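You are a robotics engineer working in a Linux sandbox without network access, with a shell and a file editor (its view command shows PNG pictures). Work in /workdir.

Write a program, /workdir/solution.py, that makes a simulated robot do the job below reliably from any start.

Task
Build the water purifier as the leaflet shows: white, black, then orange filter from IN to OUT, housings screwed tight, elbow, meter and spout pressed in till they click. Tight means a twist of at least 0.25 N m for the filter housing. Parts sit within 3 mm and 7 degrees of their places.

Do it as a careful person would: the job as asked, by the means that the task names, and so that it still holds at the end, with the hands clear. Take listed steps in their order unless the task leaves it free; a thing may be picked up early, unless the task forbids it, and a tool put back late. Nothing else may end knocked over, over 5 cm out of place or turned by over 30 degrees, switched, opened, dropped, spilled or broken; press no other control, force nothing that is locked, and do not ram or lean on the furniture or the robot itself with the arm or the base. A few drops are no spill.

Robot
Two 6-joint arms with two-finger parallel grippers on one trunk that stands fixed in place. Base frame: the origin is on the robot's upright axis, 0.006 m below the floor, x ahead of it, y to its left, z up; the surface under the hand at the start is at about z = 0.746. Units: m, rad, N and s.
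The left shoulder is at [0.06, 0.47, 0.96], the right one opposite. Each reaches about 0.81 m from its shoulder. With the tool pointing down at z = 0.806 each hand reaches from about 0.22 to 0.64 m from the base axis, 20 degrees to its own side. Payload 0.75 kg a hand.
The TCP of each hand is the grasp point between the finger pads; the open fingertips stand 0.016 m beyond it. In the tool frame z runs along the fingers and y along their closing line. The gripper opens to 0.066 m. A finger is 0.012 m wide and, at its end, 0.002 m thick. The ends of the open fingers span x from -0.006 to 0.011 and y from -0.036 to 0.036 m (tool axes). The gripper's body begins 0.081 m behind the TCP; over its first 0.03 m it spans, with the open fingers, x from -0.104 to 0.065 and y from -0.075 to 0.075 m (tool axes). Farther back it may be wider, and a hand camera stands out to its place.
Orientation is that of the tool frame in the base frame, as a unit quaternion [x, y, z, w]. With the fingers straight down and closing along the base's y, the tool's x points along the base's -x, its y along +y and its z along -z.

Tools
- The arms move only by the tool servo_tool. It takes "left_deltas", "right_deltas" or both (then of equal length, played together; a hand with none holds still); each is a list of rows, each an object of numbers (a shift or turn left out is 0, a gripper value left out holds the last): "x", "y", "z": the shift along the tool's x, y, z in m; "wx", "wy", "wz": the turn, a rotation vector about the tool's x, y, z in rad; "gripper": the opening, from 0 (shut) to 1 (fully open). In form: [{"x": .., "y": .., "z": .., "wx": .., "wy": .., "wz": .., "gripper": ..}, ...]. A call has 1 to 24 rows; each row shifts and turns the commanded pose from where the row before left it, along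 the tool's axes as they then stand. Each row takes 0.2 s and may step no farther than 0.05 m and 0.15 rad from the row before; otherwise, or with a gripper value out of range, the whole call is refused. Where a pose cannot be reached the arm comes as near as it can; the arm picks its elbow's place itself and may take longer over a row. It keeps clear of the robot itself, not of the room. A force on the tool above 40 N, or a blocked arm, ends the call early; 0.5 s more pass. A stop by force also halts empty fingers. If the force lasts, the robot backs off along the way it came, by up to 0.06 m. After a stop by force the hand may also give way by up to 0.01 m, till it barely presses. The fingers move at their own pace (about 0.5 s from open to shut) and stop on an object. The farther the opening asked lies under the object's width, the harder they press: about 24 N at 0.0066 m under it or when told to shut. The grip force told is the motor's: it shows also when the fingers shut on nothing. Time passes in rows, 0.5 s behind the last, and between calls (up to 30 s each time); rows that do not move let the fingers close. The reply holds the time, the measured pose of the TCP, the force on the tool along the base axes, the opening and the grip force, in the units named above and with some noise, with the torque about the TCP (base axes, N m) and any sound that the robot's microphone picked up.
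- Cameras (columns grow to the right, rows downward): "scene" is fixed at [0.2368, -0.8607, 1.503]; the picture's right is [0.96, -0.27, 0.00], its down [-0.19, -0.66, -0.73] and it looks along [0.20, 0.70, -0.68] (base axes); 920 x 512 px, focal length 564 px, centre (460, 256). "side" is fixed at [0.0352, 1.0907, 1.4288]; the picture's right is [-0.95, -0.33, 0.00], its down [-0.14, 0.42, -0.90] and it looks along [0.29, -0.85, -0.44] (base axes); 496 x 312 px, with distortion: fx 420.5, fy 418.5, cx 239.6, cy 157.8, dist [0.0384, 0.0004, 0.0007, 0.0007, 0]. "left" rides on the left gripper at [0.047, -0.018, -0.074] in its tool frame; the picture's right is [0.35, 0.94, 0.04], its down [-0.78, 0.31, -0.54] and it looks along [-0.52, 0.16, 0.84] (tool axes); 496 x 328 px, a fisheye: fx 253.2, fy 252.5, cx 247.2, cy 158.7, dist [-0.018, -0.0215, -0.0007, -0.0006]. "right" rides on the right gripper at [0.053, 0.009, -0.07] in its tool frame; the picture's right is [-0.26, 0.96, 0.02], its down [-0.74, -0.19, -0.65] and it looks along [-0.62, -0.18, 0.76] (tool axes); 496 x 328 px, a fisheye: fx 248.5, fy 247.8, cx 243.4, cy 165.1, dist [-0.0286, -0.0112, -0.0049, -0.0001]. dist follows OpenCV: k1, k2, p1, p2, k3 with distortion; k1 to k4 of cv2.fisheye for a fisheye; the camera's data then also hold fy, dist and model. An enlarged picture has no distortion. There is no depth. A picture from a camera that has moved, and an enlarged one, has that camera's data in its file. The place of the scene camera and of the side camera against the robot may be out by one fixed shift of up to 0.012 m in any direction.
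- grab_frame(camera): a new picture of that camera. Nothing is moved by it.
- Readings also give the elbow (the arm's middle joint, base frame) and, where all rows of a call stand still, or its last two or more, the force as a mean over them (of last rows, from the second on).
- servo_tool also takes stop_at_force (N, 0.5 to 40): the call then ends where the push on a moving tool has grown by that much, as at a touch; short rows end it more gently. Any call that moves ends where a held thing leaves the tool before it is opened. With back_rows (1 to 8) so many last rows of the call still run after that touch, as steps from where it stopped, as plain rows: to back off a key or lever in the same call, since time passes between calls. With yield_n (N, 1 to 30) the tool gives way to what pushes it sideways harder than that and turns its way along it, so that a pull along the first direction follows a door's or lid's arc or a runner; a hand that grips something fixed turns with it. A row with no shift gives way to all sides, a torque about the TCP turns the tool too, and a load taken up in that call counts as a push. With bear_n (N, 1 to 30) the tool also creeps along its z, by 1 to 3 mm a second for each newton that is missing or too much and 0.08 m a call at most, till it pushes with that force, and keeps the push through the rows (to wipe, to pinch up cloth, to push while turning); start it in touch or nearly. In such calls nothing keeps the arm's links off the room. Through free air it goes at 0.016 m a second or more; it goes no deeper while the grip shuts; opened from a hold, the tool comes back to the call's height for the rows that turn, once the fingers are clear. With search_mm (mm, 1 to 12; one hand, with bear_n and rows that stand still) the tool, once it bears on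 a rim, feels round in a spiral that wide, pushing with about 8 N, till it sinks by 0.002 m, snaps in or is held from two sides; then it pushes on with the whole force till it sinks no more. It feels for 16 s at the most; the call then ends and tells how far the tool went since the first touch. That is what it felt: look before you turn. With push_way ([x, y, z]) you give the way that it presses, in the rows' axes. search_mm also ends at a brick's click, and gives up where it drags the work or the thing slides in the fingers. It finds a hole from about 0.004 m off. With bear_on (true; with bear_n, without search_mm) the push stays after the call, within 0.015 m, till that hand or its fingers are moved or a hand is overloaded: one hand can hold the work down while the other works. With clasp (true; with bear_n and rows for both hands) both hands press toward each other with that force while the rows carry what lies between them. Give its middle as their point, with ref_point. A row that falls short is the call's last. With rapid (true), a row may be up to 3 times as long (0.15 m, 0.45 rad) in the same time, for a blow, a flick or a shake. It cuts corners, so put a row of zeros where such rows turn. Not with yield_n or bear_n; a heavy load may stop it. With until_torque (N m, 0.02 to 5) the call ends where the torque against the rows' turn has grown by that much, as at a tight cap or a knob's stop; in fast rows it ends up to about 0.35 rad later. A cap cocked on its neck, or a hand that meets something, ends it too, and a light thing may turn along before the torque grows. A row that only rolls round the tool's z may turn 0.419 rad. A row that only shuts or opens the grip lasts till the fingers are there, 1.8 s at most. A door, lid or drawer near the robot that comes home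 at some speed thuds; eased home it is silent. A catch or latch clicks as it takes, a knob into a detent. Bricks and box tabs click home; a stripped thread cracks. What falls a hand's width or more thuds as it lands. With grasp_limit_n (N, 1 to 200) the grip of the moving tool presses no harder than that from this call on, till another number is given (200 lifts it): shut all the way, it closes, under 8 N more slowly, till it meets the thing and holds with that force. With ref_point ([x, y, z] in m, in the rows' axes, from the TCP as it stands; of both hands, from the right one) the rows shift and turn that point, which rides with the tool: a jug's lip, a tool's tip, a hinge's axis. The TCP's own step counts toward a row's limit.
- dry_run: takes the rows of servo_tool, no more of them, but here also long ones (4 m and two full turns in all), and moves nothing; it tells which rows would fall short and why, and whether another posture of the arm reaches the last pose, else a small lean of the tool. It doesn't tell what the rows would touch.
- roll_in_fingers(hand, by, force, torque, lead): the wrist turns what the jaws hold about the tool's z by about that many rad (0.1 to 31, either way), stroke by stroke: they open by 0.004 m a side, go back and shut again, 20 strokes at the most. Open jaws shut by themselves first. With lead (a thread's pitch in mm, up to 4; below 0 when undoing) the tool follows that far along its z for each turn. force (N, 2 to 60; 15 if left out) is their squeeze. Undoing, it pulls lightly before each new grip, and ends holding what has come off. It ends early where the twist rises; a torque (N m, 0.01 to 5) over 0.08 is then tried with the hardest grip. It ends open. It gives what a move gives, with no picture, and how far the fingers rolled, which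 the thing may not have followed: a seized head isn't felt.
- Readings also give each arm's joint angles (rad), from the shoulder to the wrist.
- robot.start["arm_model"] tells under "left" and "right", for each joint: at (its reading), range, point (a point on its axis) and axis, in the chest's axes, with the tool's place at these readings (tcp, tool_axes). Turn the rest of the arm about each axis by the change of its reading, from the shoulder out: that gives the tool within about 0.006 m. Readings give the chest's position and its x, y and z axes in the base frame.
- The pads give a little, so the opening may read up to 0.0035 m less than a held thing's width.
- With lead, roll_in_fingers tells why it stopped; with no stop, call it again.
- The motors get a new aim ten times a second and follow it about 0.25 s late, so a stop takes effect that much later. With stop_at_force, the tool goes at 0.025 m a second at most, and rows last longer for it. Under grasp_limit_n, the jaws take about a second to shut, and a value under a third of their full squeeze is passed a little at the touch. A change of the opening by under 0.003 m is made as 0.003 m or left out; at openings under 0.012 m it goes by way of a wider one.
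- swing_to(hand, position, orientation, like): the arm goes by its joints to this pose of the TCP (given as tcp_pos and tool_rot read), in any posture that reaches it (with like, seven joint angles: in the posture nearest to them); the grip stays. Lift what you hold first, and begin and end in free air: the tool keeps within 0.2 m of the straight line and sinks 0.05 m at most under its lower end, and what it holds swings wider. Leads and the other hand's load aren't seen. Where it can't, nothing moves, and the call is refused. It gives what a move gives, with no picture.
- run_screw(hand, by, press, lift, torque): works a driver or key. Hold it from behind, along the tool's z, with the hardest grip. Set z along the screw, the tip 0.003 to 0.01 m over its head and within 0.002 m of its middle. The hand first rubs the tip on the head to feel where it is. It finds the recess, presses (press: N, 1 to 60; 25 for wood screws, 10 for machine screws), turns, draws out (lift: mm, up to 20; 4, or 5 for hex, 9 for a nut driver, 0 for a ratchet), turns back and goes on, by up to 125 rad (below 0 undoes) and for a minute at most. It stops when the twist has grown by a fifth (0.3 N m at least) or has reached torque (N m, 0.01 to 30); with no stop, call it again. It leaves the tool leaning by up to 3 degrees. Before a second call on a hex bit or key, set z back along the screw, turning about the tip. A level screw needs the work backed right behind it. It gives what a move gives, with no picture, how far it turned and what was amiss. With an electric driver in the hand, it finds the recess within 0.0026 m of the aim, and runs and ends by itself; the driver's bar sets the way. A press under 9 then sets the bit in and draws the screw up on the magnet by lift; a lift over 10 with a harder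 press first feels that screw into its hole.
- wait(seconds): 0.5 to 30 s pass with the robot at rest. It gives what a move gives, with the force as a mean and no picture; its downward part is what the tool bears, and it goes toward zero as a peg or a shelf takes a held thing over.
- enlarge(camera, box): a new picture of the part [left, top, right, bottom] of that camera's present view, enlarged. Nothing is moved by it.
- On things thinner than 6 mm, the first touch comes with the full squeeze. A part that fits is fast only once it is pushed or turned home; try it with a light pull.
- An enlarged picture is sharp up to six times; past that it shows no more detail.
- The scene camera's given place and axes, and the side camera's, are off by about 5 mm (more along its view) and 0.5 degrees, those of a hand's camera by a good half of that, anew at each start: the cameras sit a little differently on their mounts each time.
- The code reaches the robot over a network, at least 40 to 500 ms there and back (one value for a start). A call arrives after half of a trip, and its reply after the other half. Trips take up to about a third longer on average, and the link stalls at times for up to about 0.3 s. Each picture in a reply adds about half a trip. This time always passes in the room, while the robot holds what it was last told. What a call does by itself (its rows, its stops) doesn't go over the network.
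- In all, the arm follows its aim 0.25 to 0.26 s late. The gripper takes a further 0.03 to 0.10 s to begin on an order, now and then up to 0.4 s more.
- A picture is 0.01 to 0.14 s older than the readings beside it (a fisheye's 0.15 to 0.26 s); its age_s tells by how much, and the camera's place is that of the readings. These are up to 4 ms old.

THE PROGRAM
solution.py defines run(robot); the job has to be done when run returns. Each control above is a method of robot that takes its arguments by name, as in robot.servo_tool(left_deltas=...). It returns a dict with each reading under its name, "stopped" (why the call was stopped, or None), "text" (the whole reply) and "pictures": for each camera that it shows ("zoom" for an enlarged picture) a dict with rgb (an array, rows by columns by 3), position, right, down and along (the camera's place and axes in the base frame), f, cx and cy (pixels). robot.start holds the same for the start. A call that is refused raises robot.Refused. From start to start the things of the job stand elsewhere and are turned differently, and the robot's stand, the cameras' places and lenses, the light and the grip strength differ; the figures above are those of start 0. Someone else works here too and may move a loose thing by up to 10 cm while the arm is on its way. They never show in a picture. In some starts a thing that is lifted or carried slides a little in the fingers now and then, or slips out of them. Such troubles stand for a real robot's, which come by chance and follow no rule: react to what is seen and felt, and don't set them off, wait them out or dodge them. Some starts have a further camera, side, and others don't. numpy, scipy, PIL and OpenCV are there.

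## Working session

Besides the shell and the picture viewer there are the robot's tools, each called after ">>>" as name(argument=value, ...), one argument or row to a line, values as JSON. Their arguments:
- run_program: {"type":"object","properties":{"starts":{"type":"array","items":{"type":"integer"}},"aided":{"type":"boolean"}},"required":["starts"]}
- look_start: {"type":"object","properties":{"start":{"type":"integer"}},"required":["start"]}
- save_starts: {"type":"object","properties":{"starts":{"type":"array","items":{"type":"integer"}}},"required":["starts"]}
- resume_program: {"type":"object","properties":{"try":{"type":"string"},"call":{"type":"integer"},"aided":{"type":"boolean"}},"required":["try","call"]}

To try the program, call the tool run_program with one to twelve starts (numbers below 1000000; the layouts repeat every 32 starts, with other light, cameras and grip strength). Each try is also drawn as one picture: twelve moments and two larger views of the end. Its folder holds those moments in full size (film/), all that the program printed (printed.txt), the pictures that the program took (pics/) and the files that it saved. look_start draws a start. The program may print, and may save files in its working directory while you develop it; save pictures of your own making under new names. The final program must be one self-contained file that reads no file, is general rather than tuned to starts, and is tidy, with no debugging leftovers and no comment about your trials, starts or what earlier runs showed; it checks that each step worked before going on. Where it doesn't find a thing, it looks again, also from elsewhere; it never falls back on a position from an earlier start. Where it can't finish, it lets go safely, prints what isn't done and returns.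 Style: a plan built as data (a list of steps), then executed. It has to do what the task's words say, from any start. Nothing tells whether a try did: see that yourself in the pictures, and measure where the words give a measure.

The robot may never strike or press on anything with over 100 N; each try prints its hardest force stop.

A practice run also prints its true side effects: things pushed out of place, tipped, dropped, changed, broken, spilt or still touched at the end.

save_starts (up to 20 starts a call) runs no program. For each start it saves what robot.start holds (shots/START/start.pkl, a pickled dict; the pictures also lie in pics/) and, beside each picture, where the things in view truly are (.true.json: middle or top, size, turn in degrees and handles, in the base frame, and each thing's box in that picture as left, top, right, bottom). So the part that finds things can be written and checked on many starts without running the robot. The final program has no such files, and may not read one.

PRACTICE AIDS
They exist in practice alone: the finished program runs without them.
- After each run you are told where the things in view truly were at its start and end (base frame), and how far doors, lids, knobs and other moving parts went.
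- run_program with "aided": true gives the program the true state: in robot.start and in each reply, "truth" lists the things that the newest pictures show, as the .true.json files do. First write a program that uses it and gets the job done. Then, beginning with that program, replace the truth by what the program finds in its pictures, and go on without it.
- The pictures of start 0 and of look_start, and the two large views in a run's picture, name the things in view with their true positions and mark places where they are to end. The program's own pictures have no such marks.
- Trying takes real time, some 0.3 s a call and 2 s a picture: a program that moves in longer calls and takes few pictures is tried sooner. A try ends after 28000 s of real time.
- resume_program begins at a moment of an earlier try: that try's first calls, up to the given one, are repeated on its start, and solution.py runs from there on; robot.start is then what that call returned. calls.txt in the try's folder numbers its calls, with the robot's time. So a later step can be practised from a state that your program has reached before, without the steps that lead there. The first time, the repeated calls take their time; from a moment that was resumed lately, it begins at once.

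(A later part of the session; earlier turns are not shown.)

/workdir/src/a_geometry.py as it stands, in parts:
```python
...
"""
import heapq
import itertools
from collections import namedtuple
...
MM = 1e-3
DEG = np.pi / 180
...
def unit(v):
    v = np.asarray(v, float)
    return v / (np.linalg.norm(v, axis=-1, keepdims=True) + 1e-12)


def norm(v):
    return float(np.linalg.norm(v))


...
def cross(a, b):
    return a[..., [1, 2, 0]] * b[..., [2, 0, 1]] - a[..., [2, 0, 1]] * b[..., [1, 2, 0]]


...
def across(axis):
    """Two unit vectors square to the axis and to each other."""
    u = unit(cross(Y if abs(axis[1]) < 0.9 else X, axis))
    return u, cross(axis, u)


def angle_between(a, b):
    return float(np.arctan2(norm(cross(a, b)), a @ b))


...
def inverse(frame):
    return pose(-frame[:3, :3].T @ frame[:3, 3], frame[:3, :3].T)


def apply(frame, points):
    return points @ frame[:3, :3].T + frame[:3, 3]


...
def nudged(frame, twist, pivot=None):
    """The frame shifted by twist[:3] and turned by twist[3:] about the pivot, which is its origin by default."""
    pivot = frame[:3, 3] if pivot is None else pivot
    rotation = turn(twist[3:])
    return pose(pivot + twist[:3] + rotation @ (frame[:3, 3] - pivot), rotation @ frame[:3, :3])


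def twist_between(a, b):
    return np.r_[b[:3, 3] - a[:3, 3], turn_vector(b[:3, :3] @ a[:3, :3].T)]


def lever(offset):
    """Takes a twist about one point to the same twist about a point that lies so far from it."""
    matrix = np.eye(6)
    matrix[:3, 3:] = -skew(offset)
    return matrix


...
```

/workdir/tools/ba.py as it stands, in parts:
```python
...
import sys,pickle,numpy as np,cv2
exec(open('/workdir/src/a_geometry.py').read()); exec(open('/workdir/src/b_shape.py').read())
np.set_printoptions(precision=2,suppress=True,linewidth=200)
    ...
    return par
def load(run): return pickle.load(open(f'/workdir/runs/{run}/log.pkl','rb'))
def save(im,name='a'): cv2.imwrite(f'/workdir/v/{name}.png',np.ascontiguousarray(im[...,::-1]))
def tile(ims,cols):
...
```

```bash
cd /workdir; cat > src/b_shape.py <<'E'

# ------------------------------------------------------------------------------------------------------ shapes

# log(red / green), log(blue / green), the leeway of each, and the range of log(brightness)
COLOURS = {
    "any": (0.0, 0.0, 99, 99, 0.0, 9.0),
    "white": (0.03, -0.06, 0.17, 0.2, 4.85, 9.0),
    "grey": (0.02, -0.04, 0.17, 0.2, 4.4, 5.3),
    "black": (0.04, -0.04, 0.2, 0.22, 0.0, 4.1),
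    "red": (0.95, -0.15, 0.3, 0.25, 4.0, 9.0),
    "orange": (0.5, -1.0, 0.25, 0.35, 3.9, 5.2),
    "yellow": (0.2, -1.1, 0.2, 0.4, 4.5, 9.0),
    "green": (-0.7, -0.55, 0.4, 0.35, 3.6, 9.0),
    "blue": (-0.6, 0.42, 0.4, 0.3, 3.7, 9.0),
    "purple": (0.55, 0.7, 0.35, 0.45, 3.7, 9.0),
    "wood": (0.25, -0.6, 0.2, 0.3, 4.3, 9.0),
}
COLOUR_NAMES = list(COLOURS)
COLOUR_TABLE = np.array(list(COLOURS.values()), np.float32)


class Shape:
    """The form of a thing, given in mm: its edges, its solids and spots of its colours."""

    def __init__(self, spacing=2.0):
        self.spacing = spacing
        self.edges = np.zeros((0, 9))
        self.spots = np.zeros((0, 4))
        self.rods = np.zeros((0, 7))
        self.hulls = []
        self.colour = "any"

    def _add_edges(self, points, tangents, radius, pitch):
        extras = np.tile((radius * MM, pitch * MM, COLOUR_NAMES.index(self.colour)), (len(points), 1))
        self.edges = np.vstack([self.edges, np.c_[points * MM, unit(tangents), extras]])

    def _count(self, length, least=1):
        return max(least, int(length / self.spacing + 0.4321))

    def path(self, points, radius=0.0):
        """A sharp edge through the points or, with a radius, both outlines of a tube round them."""
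        points = np.asarray(points, float)
        steps = np.diff(points, axis=0)
        for side in (radius, -radius) if radius else (0.0,):
            self._add_edges(points[:-1] + steps / 2, steps, side, np.linalg.norm(steps, axis=1).mean())

    def line(self, a, b, radius=0.0):
        self.path(np.linspace(a, b, self._count(norm(np.subtract(a, b))) + 1), radius)

    def loop(self, corners, radius=0.0):
        for a, b in zip(corners, np.roll(corners, 1, axis=0)):
            self.line(a, b, radius)

    def circle(self, centre, radius, axis=Z, thickness=0.0):
        count = self._count(2 * np.pi * radius, 20)
        points = ring_of(centre, radius, axis, count)
        for side in (thickness, -thickness) if thickness else (0.0,):
            self._add_edges(points, cross(axis, points - centre), side, 2 * np.pi * radius / count)

    def rod(self, a, b, radius):
        self.rods = np.vstack([self.rods, np.r_[a, b, radius] * MM])

    def hull(self, corners):
        corners = np.asarray(corners, float) * MM
        self.hulls.append((corners, np.unique(ConvexHull(corners).equations.round(7), axis=0)))

    def paint(self, points):
        points = np.asarray(points, float) * MM
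        if self.colour != "any":
            self.spots = np.vstack([self.spots, np.c_[points, np.full(len(points), COLOUR_NAMES.index(self.colour))]])

    def drum(self, radius, low, high, at=(0, 0, 0), axis=Z, rims=(True, True), painted=True):
        """A cylinder from low to high along the axis."""
        a, b = np.add(at, low * axis), np.add(at, high * axis)
        self.rod(a, b, radius)
        self.line(a, b, radius)
        for end, sharp in zip((a, b), rims):
            if sharp:
                self.circle(end, radius, axis)
        if painted:
            for share in (0.5,) if high - low < 30 else (0.2, 0.5, 0.8):
                self.paint(ring_of(a + share * (b - a), radius, axis, 10))

    def face(self, radius, height, depth, at=(0, 0, 0), axis=Z, painted=0.6):
        """The round face that a chamfer of this depth leaves; it is painted at that share of its radius."""
        centre = np.add(at, height * axis)
        self.rod(centre - depth * axis, centre, radius)
        self.circle(centre, radius, axis)
        if painted:
            self.paint(ring_of(centre, painted * radius, axis, 6))

    def block(self, x, y, z):
        self.hull(list(itertools.product(x, y, z)))
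        outline = [(x[0], y[0]), (x[1], y[0]), (x[1], y[1]), (x[0], y[1])]
        for height in z:
            self.loop([(*corner, height) for corner in outline])

    def pipe(self, points, radius):
        self.path(points, radius)
        for a, b in zip(points[:-1:2], points[2::2]):
            self.rod(a, b, radius - 0.3)

    @functools.cached_property
    def bounds(self):
        """The middle and the radius of a ball that holds the shape."""
        points = np.vstack([self.edges[:, :3], self.rods[:, :3], self.rods[:, 3:6]] + [h[0] for h in self.hulls])
        pads = np.zeros(len(points))
        pads[:len(self.edges) + 2 * len(self.rods)] = np.r_[np.abs(self.edges[:, 6]), np.tile(self.rods[:, 6], 2)]
        middle = (points.min(0) + points.max(0)) / 2
        return middle, float((np.linalg.norm(points - middle, axis=1) + pads).max())

    def hides(self, points, eye, margin=-0.35 * MM):
        """Which points the solids hide from the eye, all in the shape's frame."""
        rays = eye - points
        hidden = np.zeros(len(points), bool)
        with np.errstate(divide="ignore", invalid="ignore"):
            if len(self.rods):
                starts, spans, radii = self.rods[:, :3], self.rods[:, 3:6] - self.rods[:, :3], self.rods[:, 6]
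                axes, lengths = unit(spans), np.linalg.norm(spans, axis=1)
                height, climb = points @ axes.T - (starts * axes).sum(1), rays @ axes.T
                a = (rays ** 2).sum(1)[:, None] - climb ** 2 + 1e-14
                b = (points * rays).sum(1)[:, None] - rays @ starts.T - height * climb
                c = ((points ** 2).sum(1)[:, None] - 2 * points @ starts.T + (starts ** 2).sum(1) - height ** 2
                     - (radii + margin) ** 2)
                root = np.sqrt(b * b - a * c)
                slack = max(margin, -0.05 * MM)
                foot, top = (-slack - height) / climb, (lengths + slack - height) / climb
                enter = np.maximum(np.maximum((-b - root) / a, np.minimum(foot, top)), 0)
                leave = np.minimum(np.minimum((-b + root) / a, np.maximum(foot, top)), 1)
                hidden |= (enter < leave).any(1)
            for _, planes in self.hulls:
                climb = rays @ planes[:, :3].T
                crossing = (margin - planes[:, 3] - points @ planes[:, :3].T) / climb
                enter = np.where(climb < 0, crossing, 0).max(1)
                leave = np.where(climb >= 0, crossing, 1).min(1)
                hidden |= np.maximum(enter, 0) < np.minimum(leave, 1)
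        return hidden

    def outline(self, eye):
        """The edge points as they appear from the eye, in the shape's frame."""
        points, tangents, radii = self.edges[:, :3], self.edges[:, 3:6], self.edges[:, 6:7]
        toward = eye - points
        toward -= tangents * (toward * tangents).sum(1, keepdims=True)
        ratio = np.minimum(np.abs(radii) / (np.linalg.norm(toward, axis=1, keepdims=True) + 1e-9), 1)
        toward = unit(toward)
        return points + np.abs(radii) * ratio * toward + radii * np.sqrt(1 - ratio ** 2) * cross(tangents, toward)

    def distance(self, points):
        """How far each point lies from the solids, at the least; below zero inside them."""
        gaps = np.full(len(points), np.inf)
        if len(self.rods):
            middles, spans = (self.rods[:, :3] + self.rods[:, 3:6]) / 2, self.rods[:, 3:6] - self.rods[:, :3]
            axes = unit(spans)
            height = points @ axes.T - (middles * axes).sum(1)
            square = (points ** 2).sum(1)[:, None] - 2 * points @ middles.T + (middles ** 2).sum(1) - height ** 2
            out = np.sqrt(np.maximum(square, 0)) - self.rods[:, 6]
            up = np.abs(height) - np.linalg.norm(spans, axis=1) / 2
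            gaps = np.where((out > 0) & (up > 0), np.hypot(out, up), np.maximum(out, up)).min(1)
        for _, planes in self.hulls:
            gaps = np.minimum(gaps, (points @ planes[:, :3].T + planes[:, 3]).max(1))
        return gaps
E
python3 - <<'E'
p='/workdir/src/a_geometry.py'; s=open(p).read()
s=s.replace("import heapq\n","import functools\nimport heapq\n")
s=s.replace('''def angle_between''','''def ring_of(centre, radius, axis, count):
    u, v = across(axis)
    angles = np.linspace(0, 2 * np.pi, count, endpoint=False)[:, None]
    return centre + radius * (np.cos(angles) * u + np.sin(angles) * v)


def angle_between''')
open(p,'w').write(s)
E
cat > src/d_view.py <<'E'

# ---------------------------------------------------------------------------------------------------- pictures

CONTRASTS = np.array([[0.33, 0.34, 0.33], [1, -1, 0], [0.5, 0.5, -1]], np.float32).T
Sight = namedtuple("Sight", "points pixels normals weights colours spots spot_colours share")
Fit = namedtuple("Fit", "pose information pull edge_share colour_share seen_share extent")


def likeness(rgb, colour):
    """How well, from 0 to 1, the pixels match the colour, which is a row of the colour table."""
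    logs = np.log(np.maximum(rgb, 0) + 12)
    bright = np.log(np.maximum(rgb @ CONTRASTS[:, 0], 0) + 12)
    off = (((logs[..., 0] - logs[..., 1] - colour[..., 0]) / colour[..., 2]) ** 2
           + ((logs[..., 2] - logs[..., 1] - colour[..., 1]) / colour[..., 3]) ** 2
           + (np.maximum(np.maximum(colour[..., 4] - bright, bright - colour[..., 5]), 0) / 0.25) ** 2)
    return 1 / (1 + off * off)


def sample(image, pixels, border=cv2.BORDER_CONSTANT, method=cv2.INTER_LINEAR):
    return cv2.remap(image, np.clip(pixels, -9, 9999).astype(np.float32), None, method, borderMode=border)


def picture_pose(picture):
    u, _, vt = np.linalg.svd(np.c_[picture["right"], picture["down"], picture["along"]])
    return pose(picture["position"], u @ vt)


class View:
    """A picture without distortion. Its poses and points are in the frame of its camera."""

    def __init__(self, picture, camera):
        self.camera = camera
        self.image = cv2.GaussianBlur(picture["rgb"].astype(np.float32), (0, 0), 0.7)
        self.size = np.array(self.image.shape[1::-1])
        self.focal = picture["f"]
        self.centre = np.array([picture["cx"], picture["cy"]]) - 0.5
        self.layers = {}

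    def project(self, points):
        return points[..., :2] * (self.focal / np.maximum(points[..., 2:], MM)) + self.centre

    def shows(self, points, border=4):
        pixels = self.project(points)
        return (points[..., 2] > 0.02) & (pixels > border).all(-1) & (pixels < self.size - 1 - border).all(-1)

    def layer(self, name, shrink):
        """The picture, its edge directions or its likeness to a colour, made smaller by that factor."""
        if (name, shrink) not in self.layers:
            if name == "image":
                layer = cv2.resize(self.image, None, fx=1 / shrink, fy=1 / shrink, interpolation=cv2.INTER_AREA)
            elif name == "edges":
                mixed = cv2.transform(self.layer("image", shrink), CONTRASTS.T)
                dx, dy = (cv2.Sobel(mixed, -1, *order, scale=0.25) for order in ((1, 0), (0, 1)))
                ones = np.ones((1, 3))
                a, b = cv2.transform(dx * dx - dy * dy, ones), cv2.transform(2 * dx * dy, ones)
                scale = 1 / (cv2.magnitude(a, b) + (0.09 * (mixed[..., 0] + 40)) ** 2)
                layer = cv2.GaussianBlur(cv2.merge([a * scale, b * scale]), (0, 0), 0.8)
            else:
                layer = likeness(self.layer("image", shrink), COLOUR_TABLE[name])
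            self.layers[name, shrink] = layer
        return self.layers[name, shrink]

    def sight(self, shape, place, screens=()):
        """What shows of the shape at that place, behind the screens, which are pairs of a shape and its place."""
        eye = inverse(place)[:3, 3]
        local = np.vstack([shape.outline(eye), shape.spots[:, :3]])
        points, count = apply(place, local), len(shape.edges)
        facing = ~shape.hides(local, eye)
        seen = facing & self.shows(points)
        for screen, screen_place in screens:
            back = inverse(screen_place)
            seen[seen] = ~screen.hides(apply(back, points[seen]), back[:3, 3], MM)
        spots, points = points[count:][seen[count:]], points[:count]
        pixels = self.project(points)
        strides = self.project(points + shape.edges[:, 3:6] @ place[:3, :3].T * shape.edges[:, 7:8]) - pixels
        lengths = np.linalg.norm(strides, axis=1)
        normals, keep = unit(strides)[:, ::-1] * (-1, 1), seen[:count]
        return Sight(points[keep], pixels[keep], normals[keep], np.minimum(lengths[keep] / 4, 1),
                     shape.edges[keep, 8].astype(int), spots, shape.spots[seen[count:], 3].astype(int),
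                     keep.sum() / max(facing[:count].sum(), 1))

    def _read(self, name, shrink, points, shifts):
        pixels = self.project(points.astype(np.float32) + shifts.astype(np.float32)[:, None])
        return sample(self.layer(name, shrink), (pixels + 0.5) / shrink - 0.5)

    def colour_scores(self, sight, shifts, shrink=1):
        """How well the colours of the sight match the picture after each of the shifts."""
        shares = []
        for colour in np.unique(sight.spot_colours):
            spots = sight.spots[sight.spot_colours == colour]
            shares.append(self._read(colour, shrink, spots[::1 + len(spots) // 12], shifts).mean(1))
        return np.mean(shares, axis=0) if shares else np.full(len(shifts), 0.7)

    def search(self, sight, shifts, step, least_colour=0.0):
        """How well the sight matches the picture after each of the shifts, which lie a step apart."""
        scores = np.zeros(len(shifts))
        if len(sight.points) < 10:
            return scores
        shrink = 2 ** (max(0, round(2 * np.log2(step * self.focal / sight.points[:, 2].mean() / 1.5))) / 2)
        colours = self.colour_scores(sight, shifts, shrink)
        likely = np.flatnonzero(colours >= least_colour)
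        if len(likely):
            some = slice(None, None, 1 + len(sight.points) // 120)
            (x, y), weights = sight.normals[some].T, sight.weights[some]
            edges = self._read("edges", shrink, sight.points[some], shifts[likely])
            match = np.maximum(edges[..., 0] * (x * x - y * y) + edges[..., 1] * (2 * x * y), -0.1)
            scores[likely] = match @ weights / weights.sum() * (0.3 + 0.7 * colours[likely])
        return scores

    def match(self, sight, spread):
        """For each edge point, how far along its normal the best edge of the picture lies, and how clear that is."""
        steps = np.arange(-np.ceil(2 * spread) - 3, np.ceil(2 * spread) + 3.1, 0.5)
        lines = sight.pixels[:, None] + sight.normals[:, None] * steps[:, None]
        along = (sight.normals[:, ::-1] * (1, -1))[:, None]
        profiles = sum(sample(self.image, lines + k * along, cv2.BORDER_REPLICATE, cv2.INTER_CUBIC)
                       for k in (-1, 0, 1)) / 3
        slope = np.linalg.norm((profiles[:, 4:] - profiles[:, :-4]) @ CONTRASTS, axis=2)
        before, here, after = slope[:, :-2], slope[:, 1:-1], slope[:, 2:]
        contrast = here / (profiles[:, 3:-3] @ CONTRASTS[:, 0] + 40)
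        alike = likeness(profiles, COLOUR_TABLE[sight.colours][:, None])
        bounding = 0.35 + 0.4 * np.abs(alike[:, 6:] - alike[:, :-6]) + 0.25 * np.maximum(alike[:, 6:], alike[:, :-6])
        clear = ((here >= before) & (here > after) & (contrast > 0.03)) * contrast / (contrast + 0.1) * bounding
        best = (np.arange(len(clear)), (clear * np.exp(-0.5 * (steps[3:-3] / spread) ** 2)).argmax(1))
        bend = np.minimum(before[best] - 2 * here[best] + after[best], -1e-6)
        return steps[3:-3][best[1]] + np.clip(0.25 * (before[best] - after[best]) / bend, -0.5, 0.5), clear[best]

    def slopes(self, sight, pivot):
        """How each edge point moves along its normal with a twist about the pivot."""
        points = sight.points
        rates = np.c_[sight.normals, -(sight.normals * points[:, :2]).sum(1) / points[:, 2]]
        rates *= self.focal / points[:, 2:]
        return np.c_[rates, cross(points - pivot, rates)]

    def fit(self, shape, place, expected, doubt, screens=(), reach=2 * MM):
        """Draws the shape from the place onto the edges within reach; the expected place and its doubt restrain it."""
        restraint = np.linalg.inv(doubt + np.diag(np.square([0.3 * MM] * 3 + [0.3 * DEG] * 3)))
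        sight = self.sight(shape, place, screens)
        if len(sight.points) < 12:
            return None
        scale = self.focal / np.median(sight.points[:, 2])
        noise = np.hypot(0.4, 0.15 * MM * scale)
        for spread in np.geomspace(np.clip(reach * scale, 2.5, 12), 1.0 + noise / 2, 5):
            offsets, clear = self.match(sight, spread)
            slopes, twist, gone = self.slopes(sight, place[:3, 3]), np.zeros(6), twist_between(expected, place)
            for _ in range(3):
                weights = clear * sight.weights / (1 + ((offsets - slopes @ twist) / (0.6 * spread)) ** 2) ** 1.5
                weights *= 30 / max(weights.sum(), 8) / noise ** 2
                information = slopes.T @ (slopes * weights[:, None])
                twist = np.linalg.solve(information + restraint, slopes.T @ (weights * offsets) - restraint @ gone)
            offsets = offsets - slopes @ twist
            share = sight.weights @ ((clear > 0.1) & (np.abs(offsets) < 0.6 + noise)) / sight.weights.sum()
            place = nudged(place, twist)
            sight = self.sight(shape, place, screens)
            if len(sight.points) < 12:
                return None
        spots = sample(self.image, self.project(sight.spots)[None])[0] if len(sight.spots) else np.zeros((0, 3))
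        alike = likeness(spots, COLOUR_TABLE[sight.spot_colours])
        colours = [alike[sight.spot_colours == colour].mean() for colour in np.unique(sight.spot_colours)]
        return Fit(place, information, slopes.T @ (weights * offsets), share, np.mean(colours) if colours else 0.7,
                   sight.share, 2 * norm(sight.pixels.std(0)) / scale)
E
cat > tools/models1.py <<'E'
def m_manifold(p):
    s=Shape(3.0); e=p['e']; x0,x1,hy=p['x0'],p['x1'],p['hy']; H=p['H']
    s.colour='white'
    cs=[(x0+e,-hy+e),(x1-e,-hy+e),(x1-e,hy-e),(x0+e,hy-e)]
    s.loop([(*c,-e) for c in cs],e); s.loop([(*c,e-H) for c in cs],e)
    for c in cs: s.line((*c,-e),(*c,e-H),e)
    s.hull([np.add((*c,z),e*unit(d)) for c in cs for z in(-e,e-H) for d in itertools.product((-1,0,1),repeat=3) if any(d)])
    s.paint([(x,y,0) for x in(-45,32) for y in(-135,-45,45,135)])
    for y,h,col in((p['py'],p['ph'],'green'),(p['my'],p['mh'],'black'),(-p['py'],p['ph'],'blue')):
        at=(p['px'],y,0); s.colour='white'
        s.drum(p['pr'],0,h-p['ch'],at,rims=(True,False),painted=False); s.colour=col
        s.drum(p['cr'],h-p['ch'],h,at,painted=False); s.circle((p['px'],y,h),p['ir']); s.paint(ring_of((p['px'],y,h),10,Z,6))
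    s.colour='grey'
    for y in(-p['pitch'],0,p['pitch']):
        s.drum(p['br'],0,p['bh'],(0,y,0),painted=False); s.paint(ring_of((0,y,p['bh']),16,Z,4))
        s.drum(p['sr'],p['bh'],p['sh']-1,(0,y,0),rims=(False,False),painted=False); s.face(p['sr2'],p['sh'],1,(0,y,0),painted=0)
    return s
def m_ring(p):
    s=Shape(3.0); s.colour='red'; s.circle((0,0,2.5),p['R'],Z,p['r']); c=ring_of((0,0,2.5),p['R'],Z,16)
    for a,b in zip(c,np.roll(c,1,0)): s.rod(a,b,2.0)
    s.paint(c+(0,0,2.2)); return s
def m_filter(p,col='white'):
    s=Shape(2.5); s.colour=col; s.drum(p['rb'],p['c'],p['h']-p['c'],rims=(False,False)); s.colour='grey'
    s.drum(p['r'],0,p['c'],painted=False); s.drum(p['r'],p['h']-p['c'],p['h'],painted=False)
    for z in(0,p['h']): s.circle((0,0,z),p['ri']); s.paint(ring_of((0,0,z),14,Z,6))
    return s
def m_plug(p):
    s=Shape(2.0); s.colour='yellow'; s.drum(p['rs'],0,p['a'],rims=(True,False),painted=False); s.drum(p['r'],p['a'],p['b']); s.face(p['rt'],p['h'],p['h']-p['b']); return s
def m_strainer(p):
    s=Shape(1.5); s.drum(p['r'],p['a'],p['b']); s.colour='grey'; s.face(p['rt'],p['h'],p['h']-p['b'],painted=.5); return s
def m_restrictor(p):
    s=Shape(1.5); s.colour='purple'; s.drum(p['r'],p['a'],p['b']); s.face(p['rt'],p['h'],p['h']-p['b']); return s
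def m_meter(p):
    s=Shape(2.0); s.colour='orange'; s.drum(p['rs'],0,p['a'],rims=(True,False)); s.drum(p['rh'],p['a'],p['b'],rims=(True,False),painted=False)
    s.colour='black'; s.drum(p['r'],p['b'],p['c']); s.colour='white'; s.face(p['rt'],p['h'],p['h']-p['c']); return s
def m_elbow(p):
    s=Shape(2.0); s.colour='green'; s.drum(p['rs'],0,p['a'],rims=(True,False)); s.drum(p['rc'],p['a'],p['b']); h,k=p['h'],p['k']
    s.drum(p['r'],p['b'],h-k,rims=(False,False)); a=np.linspace(0,np.pi/2,9)
    s.pipe(np.c_[k-k*np.cos(a),0*a,h-k+k*np.sin(a)],p['r']); s.drum(p['r'],k,p['l'],(0,0,h),X,rims=(False,True))
    s.colour='white'; s.drum(p['rw'],p['l'],p['lw'],(0,0,h),X,rims=(False,True)); return s
def m_housing(p):
    s=Shape(3.5); s.drum(p['rb'],p['a'],p['b'],rims=(False,False)); s.colour='blue'; s.drum(p['r'],0,p['a']); s.circle((0,0,0),p['ri'])
    s.drum(p['r2'],p['b'],p['c']); s.face(p['rt'],p['h'],p['h']-p['c']); return s
def m_spout(p):
    s=Shape(2.5); s.drum(p['rs'],0,p['a'],rims=(True,False)); s.drum(p['rc'],p['a'],p['b']); h,k=p['h'],p['k']
    s.drum(p['r'],p['b'],h,rims=(False,False)); a=np.linspace(0,np.pi,25)
    s.pipe(np.c_[k-k*np.cos(a),0*a,h+k*np.sin(a)],p['r']); s.drum(p['r'],h-p['d'],h,(2*k,0,0),rims=(True,False)); return s
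def m_holder(p):
    s=Shape(3.0); s.colour='wood'; s.block((-p['w'],p['w']),(-p['l'],p['l']),(0,p['t']))
    for y in(-p['pitch'],0,p['pitch']):
        s.drum(p['r'],p['t'],p['h'],(0,y,0),painted=False); s.circle((0,y,p['h']),p['ri']); s.paint(ring_of((0,y,p['h']),9.5,Z,4))
    return s
def m_rack(p):
    s=Shape(5.0); s.colour='wood'; s.block((-p['w'],p['w']),(-p['l'],p['l']),(0,p['t']))
    for g in(1,-1):
        s.block(sorted((g*p['a'],g*p['b'])),(-p['lr'],p['lr']),(p['t'],p['h'])); s.paint([(g*(p['a']+p['b'])/2,y,p['h']) for y in(-90,-45,0,45,90)])
    return s
MOD=dict(manifold=(m_manifold,dict(e=4,x0=-102,x1=41.5,hy=149,H=29.5,pitch=90,br=24.45,bh=14,sr=6.8,sh=32,sr2=5.5,py=125,ph=36.6,my=45,mh=18.6,px=-78,pr=13,ch=3,cr=12.2,ir=7.5)),
 ring=(m_ring,dict(R=27,r=2.5)),filter=(m_filter,dict(rb=19,r=19.5,c=4,h=95,ri=8)),plug=(m_plug,dict(rs=7,a=10,r=12,b=16,rt=11,h=17)),
 strainer=(m_strainer,dict(r=6,a=.5,b=17,rt=5,h=18)),restrictor=(m_restrictor,dict(r=6,a=.5,b=17,rt=5,h=18)),
 meter=(m_meter,dict(rs=6,a=17,rh=8.5,b=27,r=19,c=41,rt=16.5,h=42)),elbow=(m_elbow,dict(rs=6,a=16,rc=9.5,b=24,r=8,h=45,k=9,l=21,rw=7,lw=24.5)),
 housing=(m_housing,dict(rb=28,a=16,b=99,r=29.5,r2=29.5,ri=25.5,c=120,rt=26.5,h=123)),spout=(m_spout,dict(rs=6,a=16,rc=9,b=24,r=6,h=100,k=28,d=10)),
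 holder=(m_holder,dict(w=20,l=75,t=5,pitch=50,r=12,h=23,ri=6.5)),rack=(m_rack,dict(w=23,l=125,t=5,a=8,b=16,lr=125,h=14)))
def mk(n): return MOD[n][0](MOD[n][1])
E
cat > src/e_world.py <<'E'

# -------------------------------------------------------------------------------------------------- kinematics

SHOULDERS = {"left": np.array([0.06, 0.47, 0.96]), "right": np.array([0.06, -0.47, 0.96])}
UPPER_ARM, CRANK, FOREARM, HAND_LENGTH = np.hypot(0.06, 0.3), np.arctan2(0.06, 0.3), 0.3, 0.1997
LOWEST = np.array([-2.9, -1.7, CRANK + 0.16, -2.2, 0.22, -2.95])
HIGHEST = np.array([2.9, 1.17, 2.95, 2.2, 2.12, 2.95])


def spin(axis, angles):
    """Rotation matrices about the y axis (1) or the z axis (2)."""
    matrices = np.zeros(np.shape(angles) + (3, 3))
    i, j = (axis + 1) % 3, (axis + 2) % 3
    matrices[..., axis, axis] = 1
    matrices[..., i, i] = matrices[..., j, j] = np.cos(angles)
    matrices[..., j, i] = np.sin(angles)
    matrices[..., i, j] = -np.sin(angles)
    return matrices


def frames(positions, rotations):
    shape = np.broadcast_shapes(positions.shape[:-1], rotations.shape[:-2])
    result = np.zeros(shape + (4, 4))
    result[..., :3, :3], result[..., :3, 3], result[..., 3, 3] = rotations, positions, 1
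    return result


def links(side, q):
    """The tool's frame, the six joint axes and a point on each, for one posture or many."""
    waist = spin(2, q[..., 0])
    forearm = waist @ spin(1, q[..., 1] + q[..., 2])
    rolled = forearm @ spin(2, q[..., 3])
    tool = rolled @ spin(1, q[..., 4]) @ spin(2, q[..., 5])
    shoulder = SHOULDERS[side] + np.zeros(q.shape[:-1] + (3,))
    elbow = shoulder + UPPER_ARM * (waist @ spin(1, q[..., 1] + CRANK))[..., 2]
    wrist = elbow + FOREARM * forearm[..., 2]
    axes = np.stack([waist[..., 2], waist[..., 1], waist[..., 1], forearm[..., 2], rolled[..., 1], tool[..., 2]], -2)
    points = np.stack([shoulder, shoulder, elbow, wrist, wrist, wrist], -2)
    return frames(wrist + HAND_LENGTH * tool[..., 2], tool), axes, points


def tool_at(side, q):
    return links(side, q)[0]


def joint_rates(side, q):
    """The twist of the tool for a turn of each joint."""
    tool, axes, points = links(side, q)
    return np.c_[cross(axes, tool[:3, 3] - points), axes].T


def posture(side, tool):
    """The joint angles for one frame of the tool or many; beyond its reach the arm stands straight."""
    wrist = tool[..., :3, 3] - HAND_LENGTH * tool[..., :3, 2] - SHOULDERS[side]
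    out, up = np.hypot(wrist[..., 0], wrist[..., 1]), wrist[..., 2]
    bend = np.arccos(np.clip((out ** 2 + up ** 2 - UPPER_ARM ** 2 - FOREARM ** 2) / (2 * UPPER_ARM * FOREARM), -1, 1))
    lean = np.arctan2(out, up) - np.arctan2(FOREARM * np.sin(bend), UPPER_ARM + FOREARM * np.cos(bend))
    waist = np.arctan2(wrist[..., 1], wrist[..., 0])
    rest = spin(1, -lean - bend) @ spin(2, -waist) @ tool[..., :3, :3]
    return np.stack([waist, lean - CRANK, bend + CRANK, np.arctan2(rest[..., 1, 2], rest[..., 0, 2]),
                     np.arccos(np.clip(rest[..., 2, 2], -1, 1)), np.arctan2(rest[..., 2, 1], -rest[..., 2, 0])], -1)


# ------------------------------------------------------------------------------------- the estimate of the world

def spreads(shift, angle):
    """A covariance of a twist, from the spread of its shift (mm) and of its turn (degrees), alike or by axis."""
    return np.diag(np.square(np.r_[np.ones(3) * shift * MM, np.ones(3) * angle * DEG]))


def both(rotation):
    return np.kron(np.eye(2), rotation)


class Estimate:
    """A Kalman filter over a tree of frames. Each has six errors: a twist in the axes of its parent."""

    def __init__(self):
        self.frames = []
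        self.covariance = np.zeros((0, 0))

    def add(self, frame, doubt):
        self.frames.append(frame)
        self.covariance = np.pad(self.covariance, (0, 6))
        self.covariance[-6:, -6:] = doubt
        return slice(len(self.covariance) - 6, len(self.covariance))

    def relation(self, frame, base):
        """The frame's pose in the base, and how its twist there follows from the errors."""
        (place, rates), (origin, base_rates) = frame.locate(), base.locate()
        rates = both(origin[:3, :3].T) @ (rates - lever(place[:3, 3] - origin[:3, 3]) @ base_rates)
        return inverse(origin) @ place, rates

    def doubt(self, frame, base):
        place, rates = self.relation(frame, base)
        return place, rates @ self.covariance @ rates.T

    def update(self, measure, noise, gate=np.inf):
        """Takes in a measurement; measure() gives how far the estimate is off it, and the rates of that."""
        miss, rates = measure()
        if miss @ np.linalg.solve(rates @ self.covariance @ rates.T + noise, miss) > gate:
            return False
        moved = np.zeros(len(self.covariance))
        for again in (True, False):
            gain = np.linalg.solve(rates @ self.covariance @ rates.T + noise, rates @ self.covariance).T
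            step = gain @ (miss + rates @ moved) - moved
            for frame in self.frames:
                if step[frame.index].any():
                    frame.correct(step[frame.index])
            moved += step
            if again:
                miss, rates = measure()
        self.covariance -= gain @ (rates @ self.covariance)
        self.covariance = (self.covariance + self.covariance.T) / 2
        return True

    def take_fit(self, frame, camera, fit, gate):
        """Takes in what a fit tells of the frame's pose in the camera."""
        strengths, ways = np.linalg.eigh(fit.information)
        known = strengths > 1
        rows = (ways[:, known] * np.sqrt(strengths[known])).T
        pull = ways[:, known].T @ fit.pull / np.sqrt(strengths[known])
        depth = np.r_[fit.pose[:3, 3] * (0.002 + 0.2 * MM / fit.extent), np.zeros(3)]
        floor = spreads(0.12, 0.12) + np.outer(depth, depth)

        def measure():
            place, rates = self.relation(frame, camera)
            return rows @ twist_between(place, fit.pose) + pull, rows @ rates

        return self.update(measure, np.eye(len(rows)) + rows @ floor @ rows.T, gate)


class Frame:
    """A frame that rides on its parent, or stands in the base frame."""

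    def __init__(self, estimate, parent, local, doubt):
        self.estimate, self.parent, self.local = estimate, parent, local
        self.index = estimate.add(self, doubt)

    @property
    def pose(self):
        return self.parent.pose @ self.local if self.parent else self.local

    def locate(self):
        """The pose, and how its twist follows from the errors."""
        origin, rates = self.parent.locate() if self.parent else (pose(), np.zeros((6, len(self.estimate.covariance))))
        place = origin @ self.local
        rates = lever(place[:3, 3] - origin[:3, 3]) @ rates
        rates[:, self.index] += both(origin[:3, :3])
        return place, rates

    def correct(self, error):
        self.local = nudged(self.local, error)

    def loosen(self, doubt):
        self.estimate.covariance[self.index, self.index] += doubt

    def fade(self, kept):
        self.estimate.covariance[self.index] *= kept
        self.estimate.covariance[:, self.index] *= kept

    def set(self, parent, local, doubt):
        """Forgets what was known and takes this place on the parent."""
        self.parent, self.local = parent, local
        self.fade(0)
        self.loosen(doubt)

    def hand_over(self, parent):
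        """Rides on another parent from here on, without moving."""
        self.local, rates = self.estimate.relation(self, parent)
        self.parent, covariance = parent, self.estimate.covariance
        covariance[self.index] = rates @ covariance
        covariance[:, self.index] = covariance @ rates.T


class Joints:
    """An arm's chain of joints, whose true angles differ from their readings by unknown offsets."""

    def __init__(self, estimate, side):
        self.estimate, self.side = estimate, side
        self.read, self.offsets = np.zeros(6), np.zeros(6)
        self.index = estimate.add(self, np.diag(np.square(np.array([1.2, 1.2, 1.5, 3, 3, 3]) * DEG)))

    @property
    def angles(self):
        return self.read + self.offsets

    @property
    def pose(self):
        return tool_at(self.side, self.angles)

    def locate(self):
        rates = np.zeros((6, len(self.estimate.covariance)))
        rates[:, self.index] = joint_rates(self.side, self.angles)
        return self.pose, rates

    def correct(self, error):
        self.offsets = self.offsets + error
E
cat > tools/lib.py <<'E'
import os; os.environ['OMP_NUM_THREADS']='1'; os.environ['OPENBLAS_NUM_THREADS']='1'
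import sys,pickle,time,glob,json
for _f in LIB if 'LIB' in globals() else sorted(glob.glob('/workdir/src/[a-z]_*.py')): exec(compile(open(_f).read(),_f,'exec'))
np.set_printoptions(precision=2,suppress=True,linewidth=200)
def load(run): return pickle.load(open(f'/workdir/runs/{run}/log.pkl','rb'))
def save(im,name='a'): cv2.imwrite(f'/workdir/v/{name}.png',np.ascontiguousarray(im[...,::-1]))
def tile(ims,cols):
    h=max(i.shape[0] for i in ims);w=max(i.shape[1] for i in ims); M=np.zeros((h*((len(ims)+cols-1)//cols),w*cols,3),np.uint8)
    for k,i in enumerate(ims): M[k//cols*h:k//cols*h+i.shape[0],k%cols*w:k%cols*w+i.shape[1]]=i
    return M
def draw(v,items,size=300,text='',crop=True,rgb=None):
    # items: list of (shape,place,screens)
    ss=[v.sight(*it) for it in items]; px=np.vstack([s.pixels for s in ss]); src=v.image.clip(0,255).astype(np.uint8) if rgb is None else rgb
    if crop and len(px): lo,hi=px.min(0),px.max(0); c=(lo+hi)/2; r=(hi-lo).max()*.6+6; w=h=size
    else: c=v.size/2; r=v.size.max()/2; w=size; h=int(size*v.size[1]/v.size.max())
    k=size/(2*r); off=np.array([w,h])/2-k*c
    im=cv2.warpAffine(src,np.array([[k,0,off[0]],[0,k,off[1]]]),(w,h),flags=cv2.INTER_CUBIC)
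    for x,y in np.round(px*k+off).astype(int):
        if 0<=x<w-1 and 0<=y<h: im[y,x]=(255,0,255); im[y,x+1]=(255,255,0)
    for i,t in enumerate(text.split('\n')): cv2.putText(im,t,(2,12+12*i),0,.4,(0,255,255),1)
    return im
E
```

```text
(no output)
```

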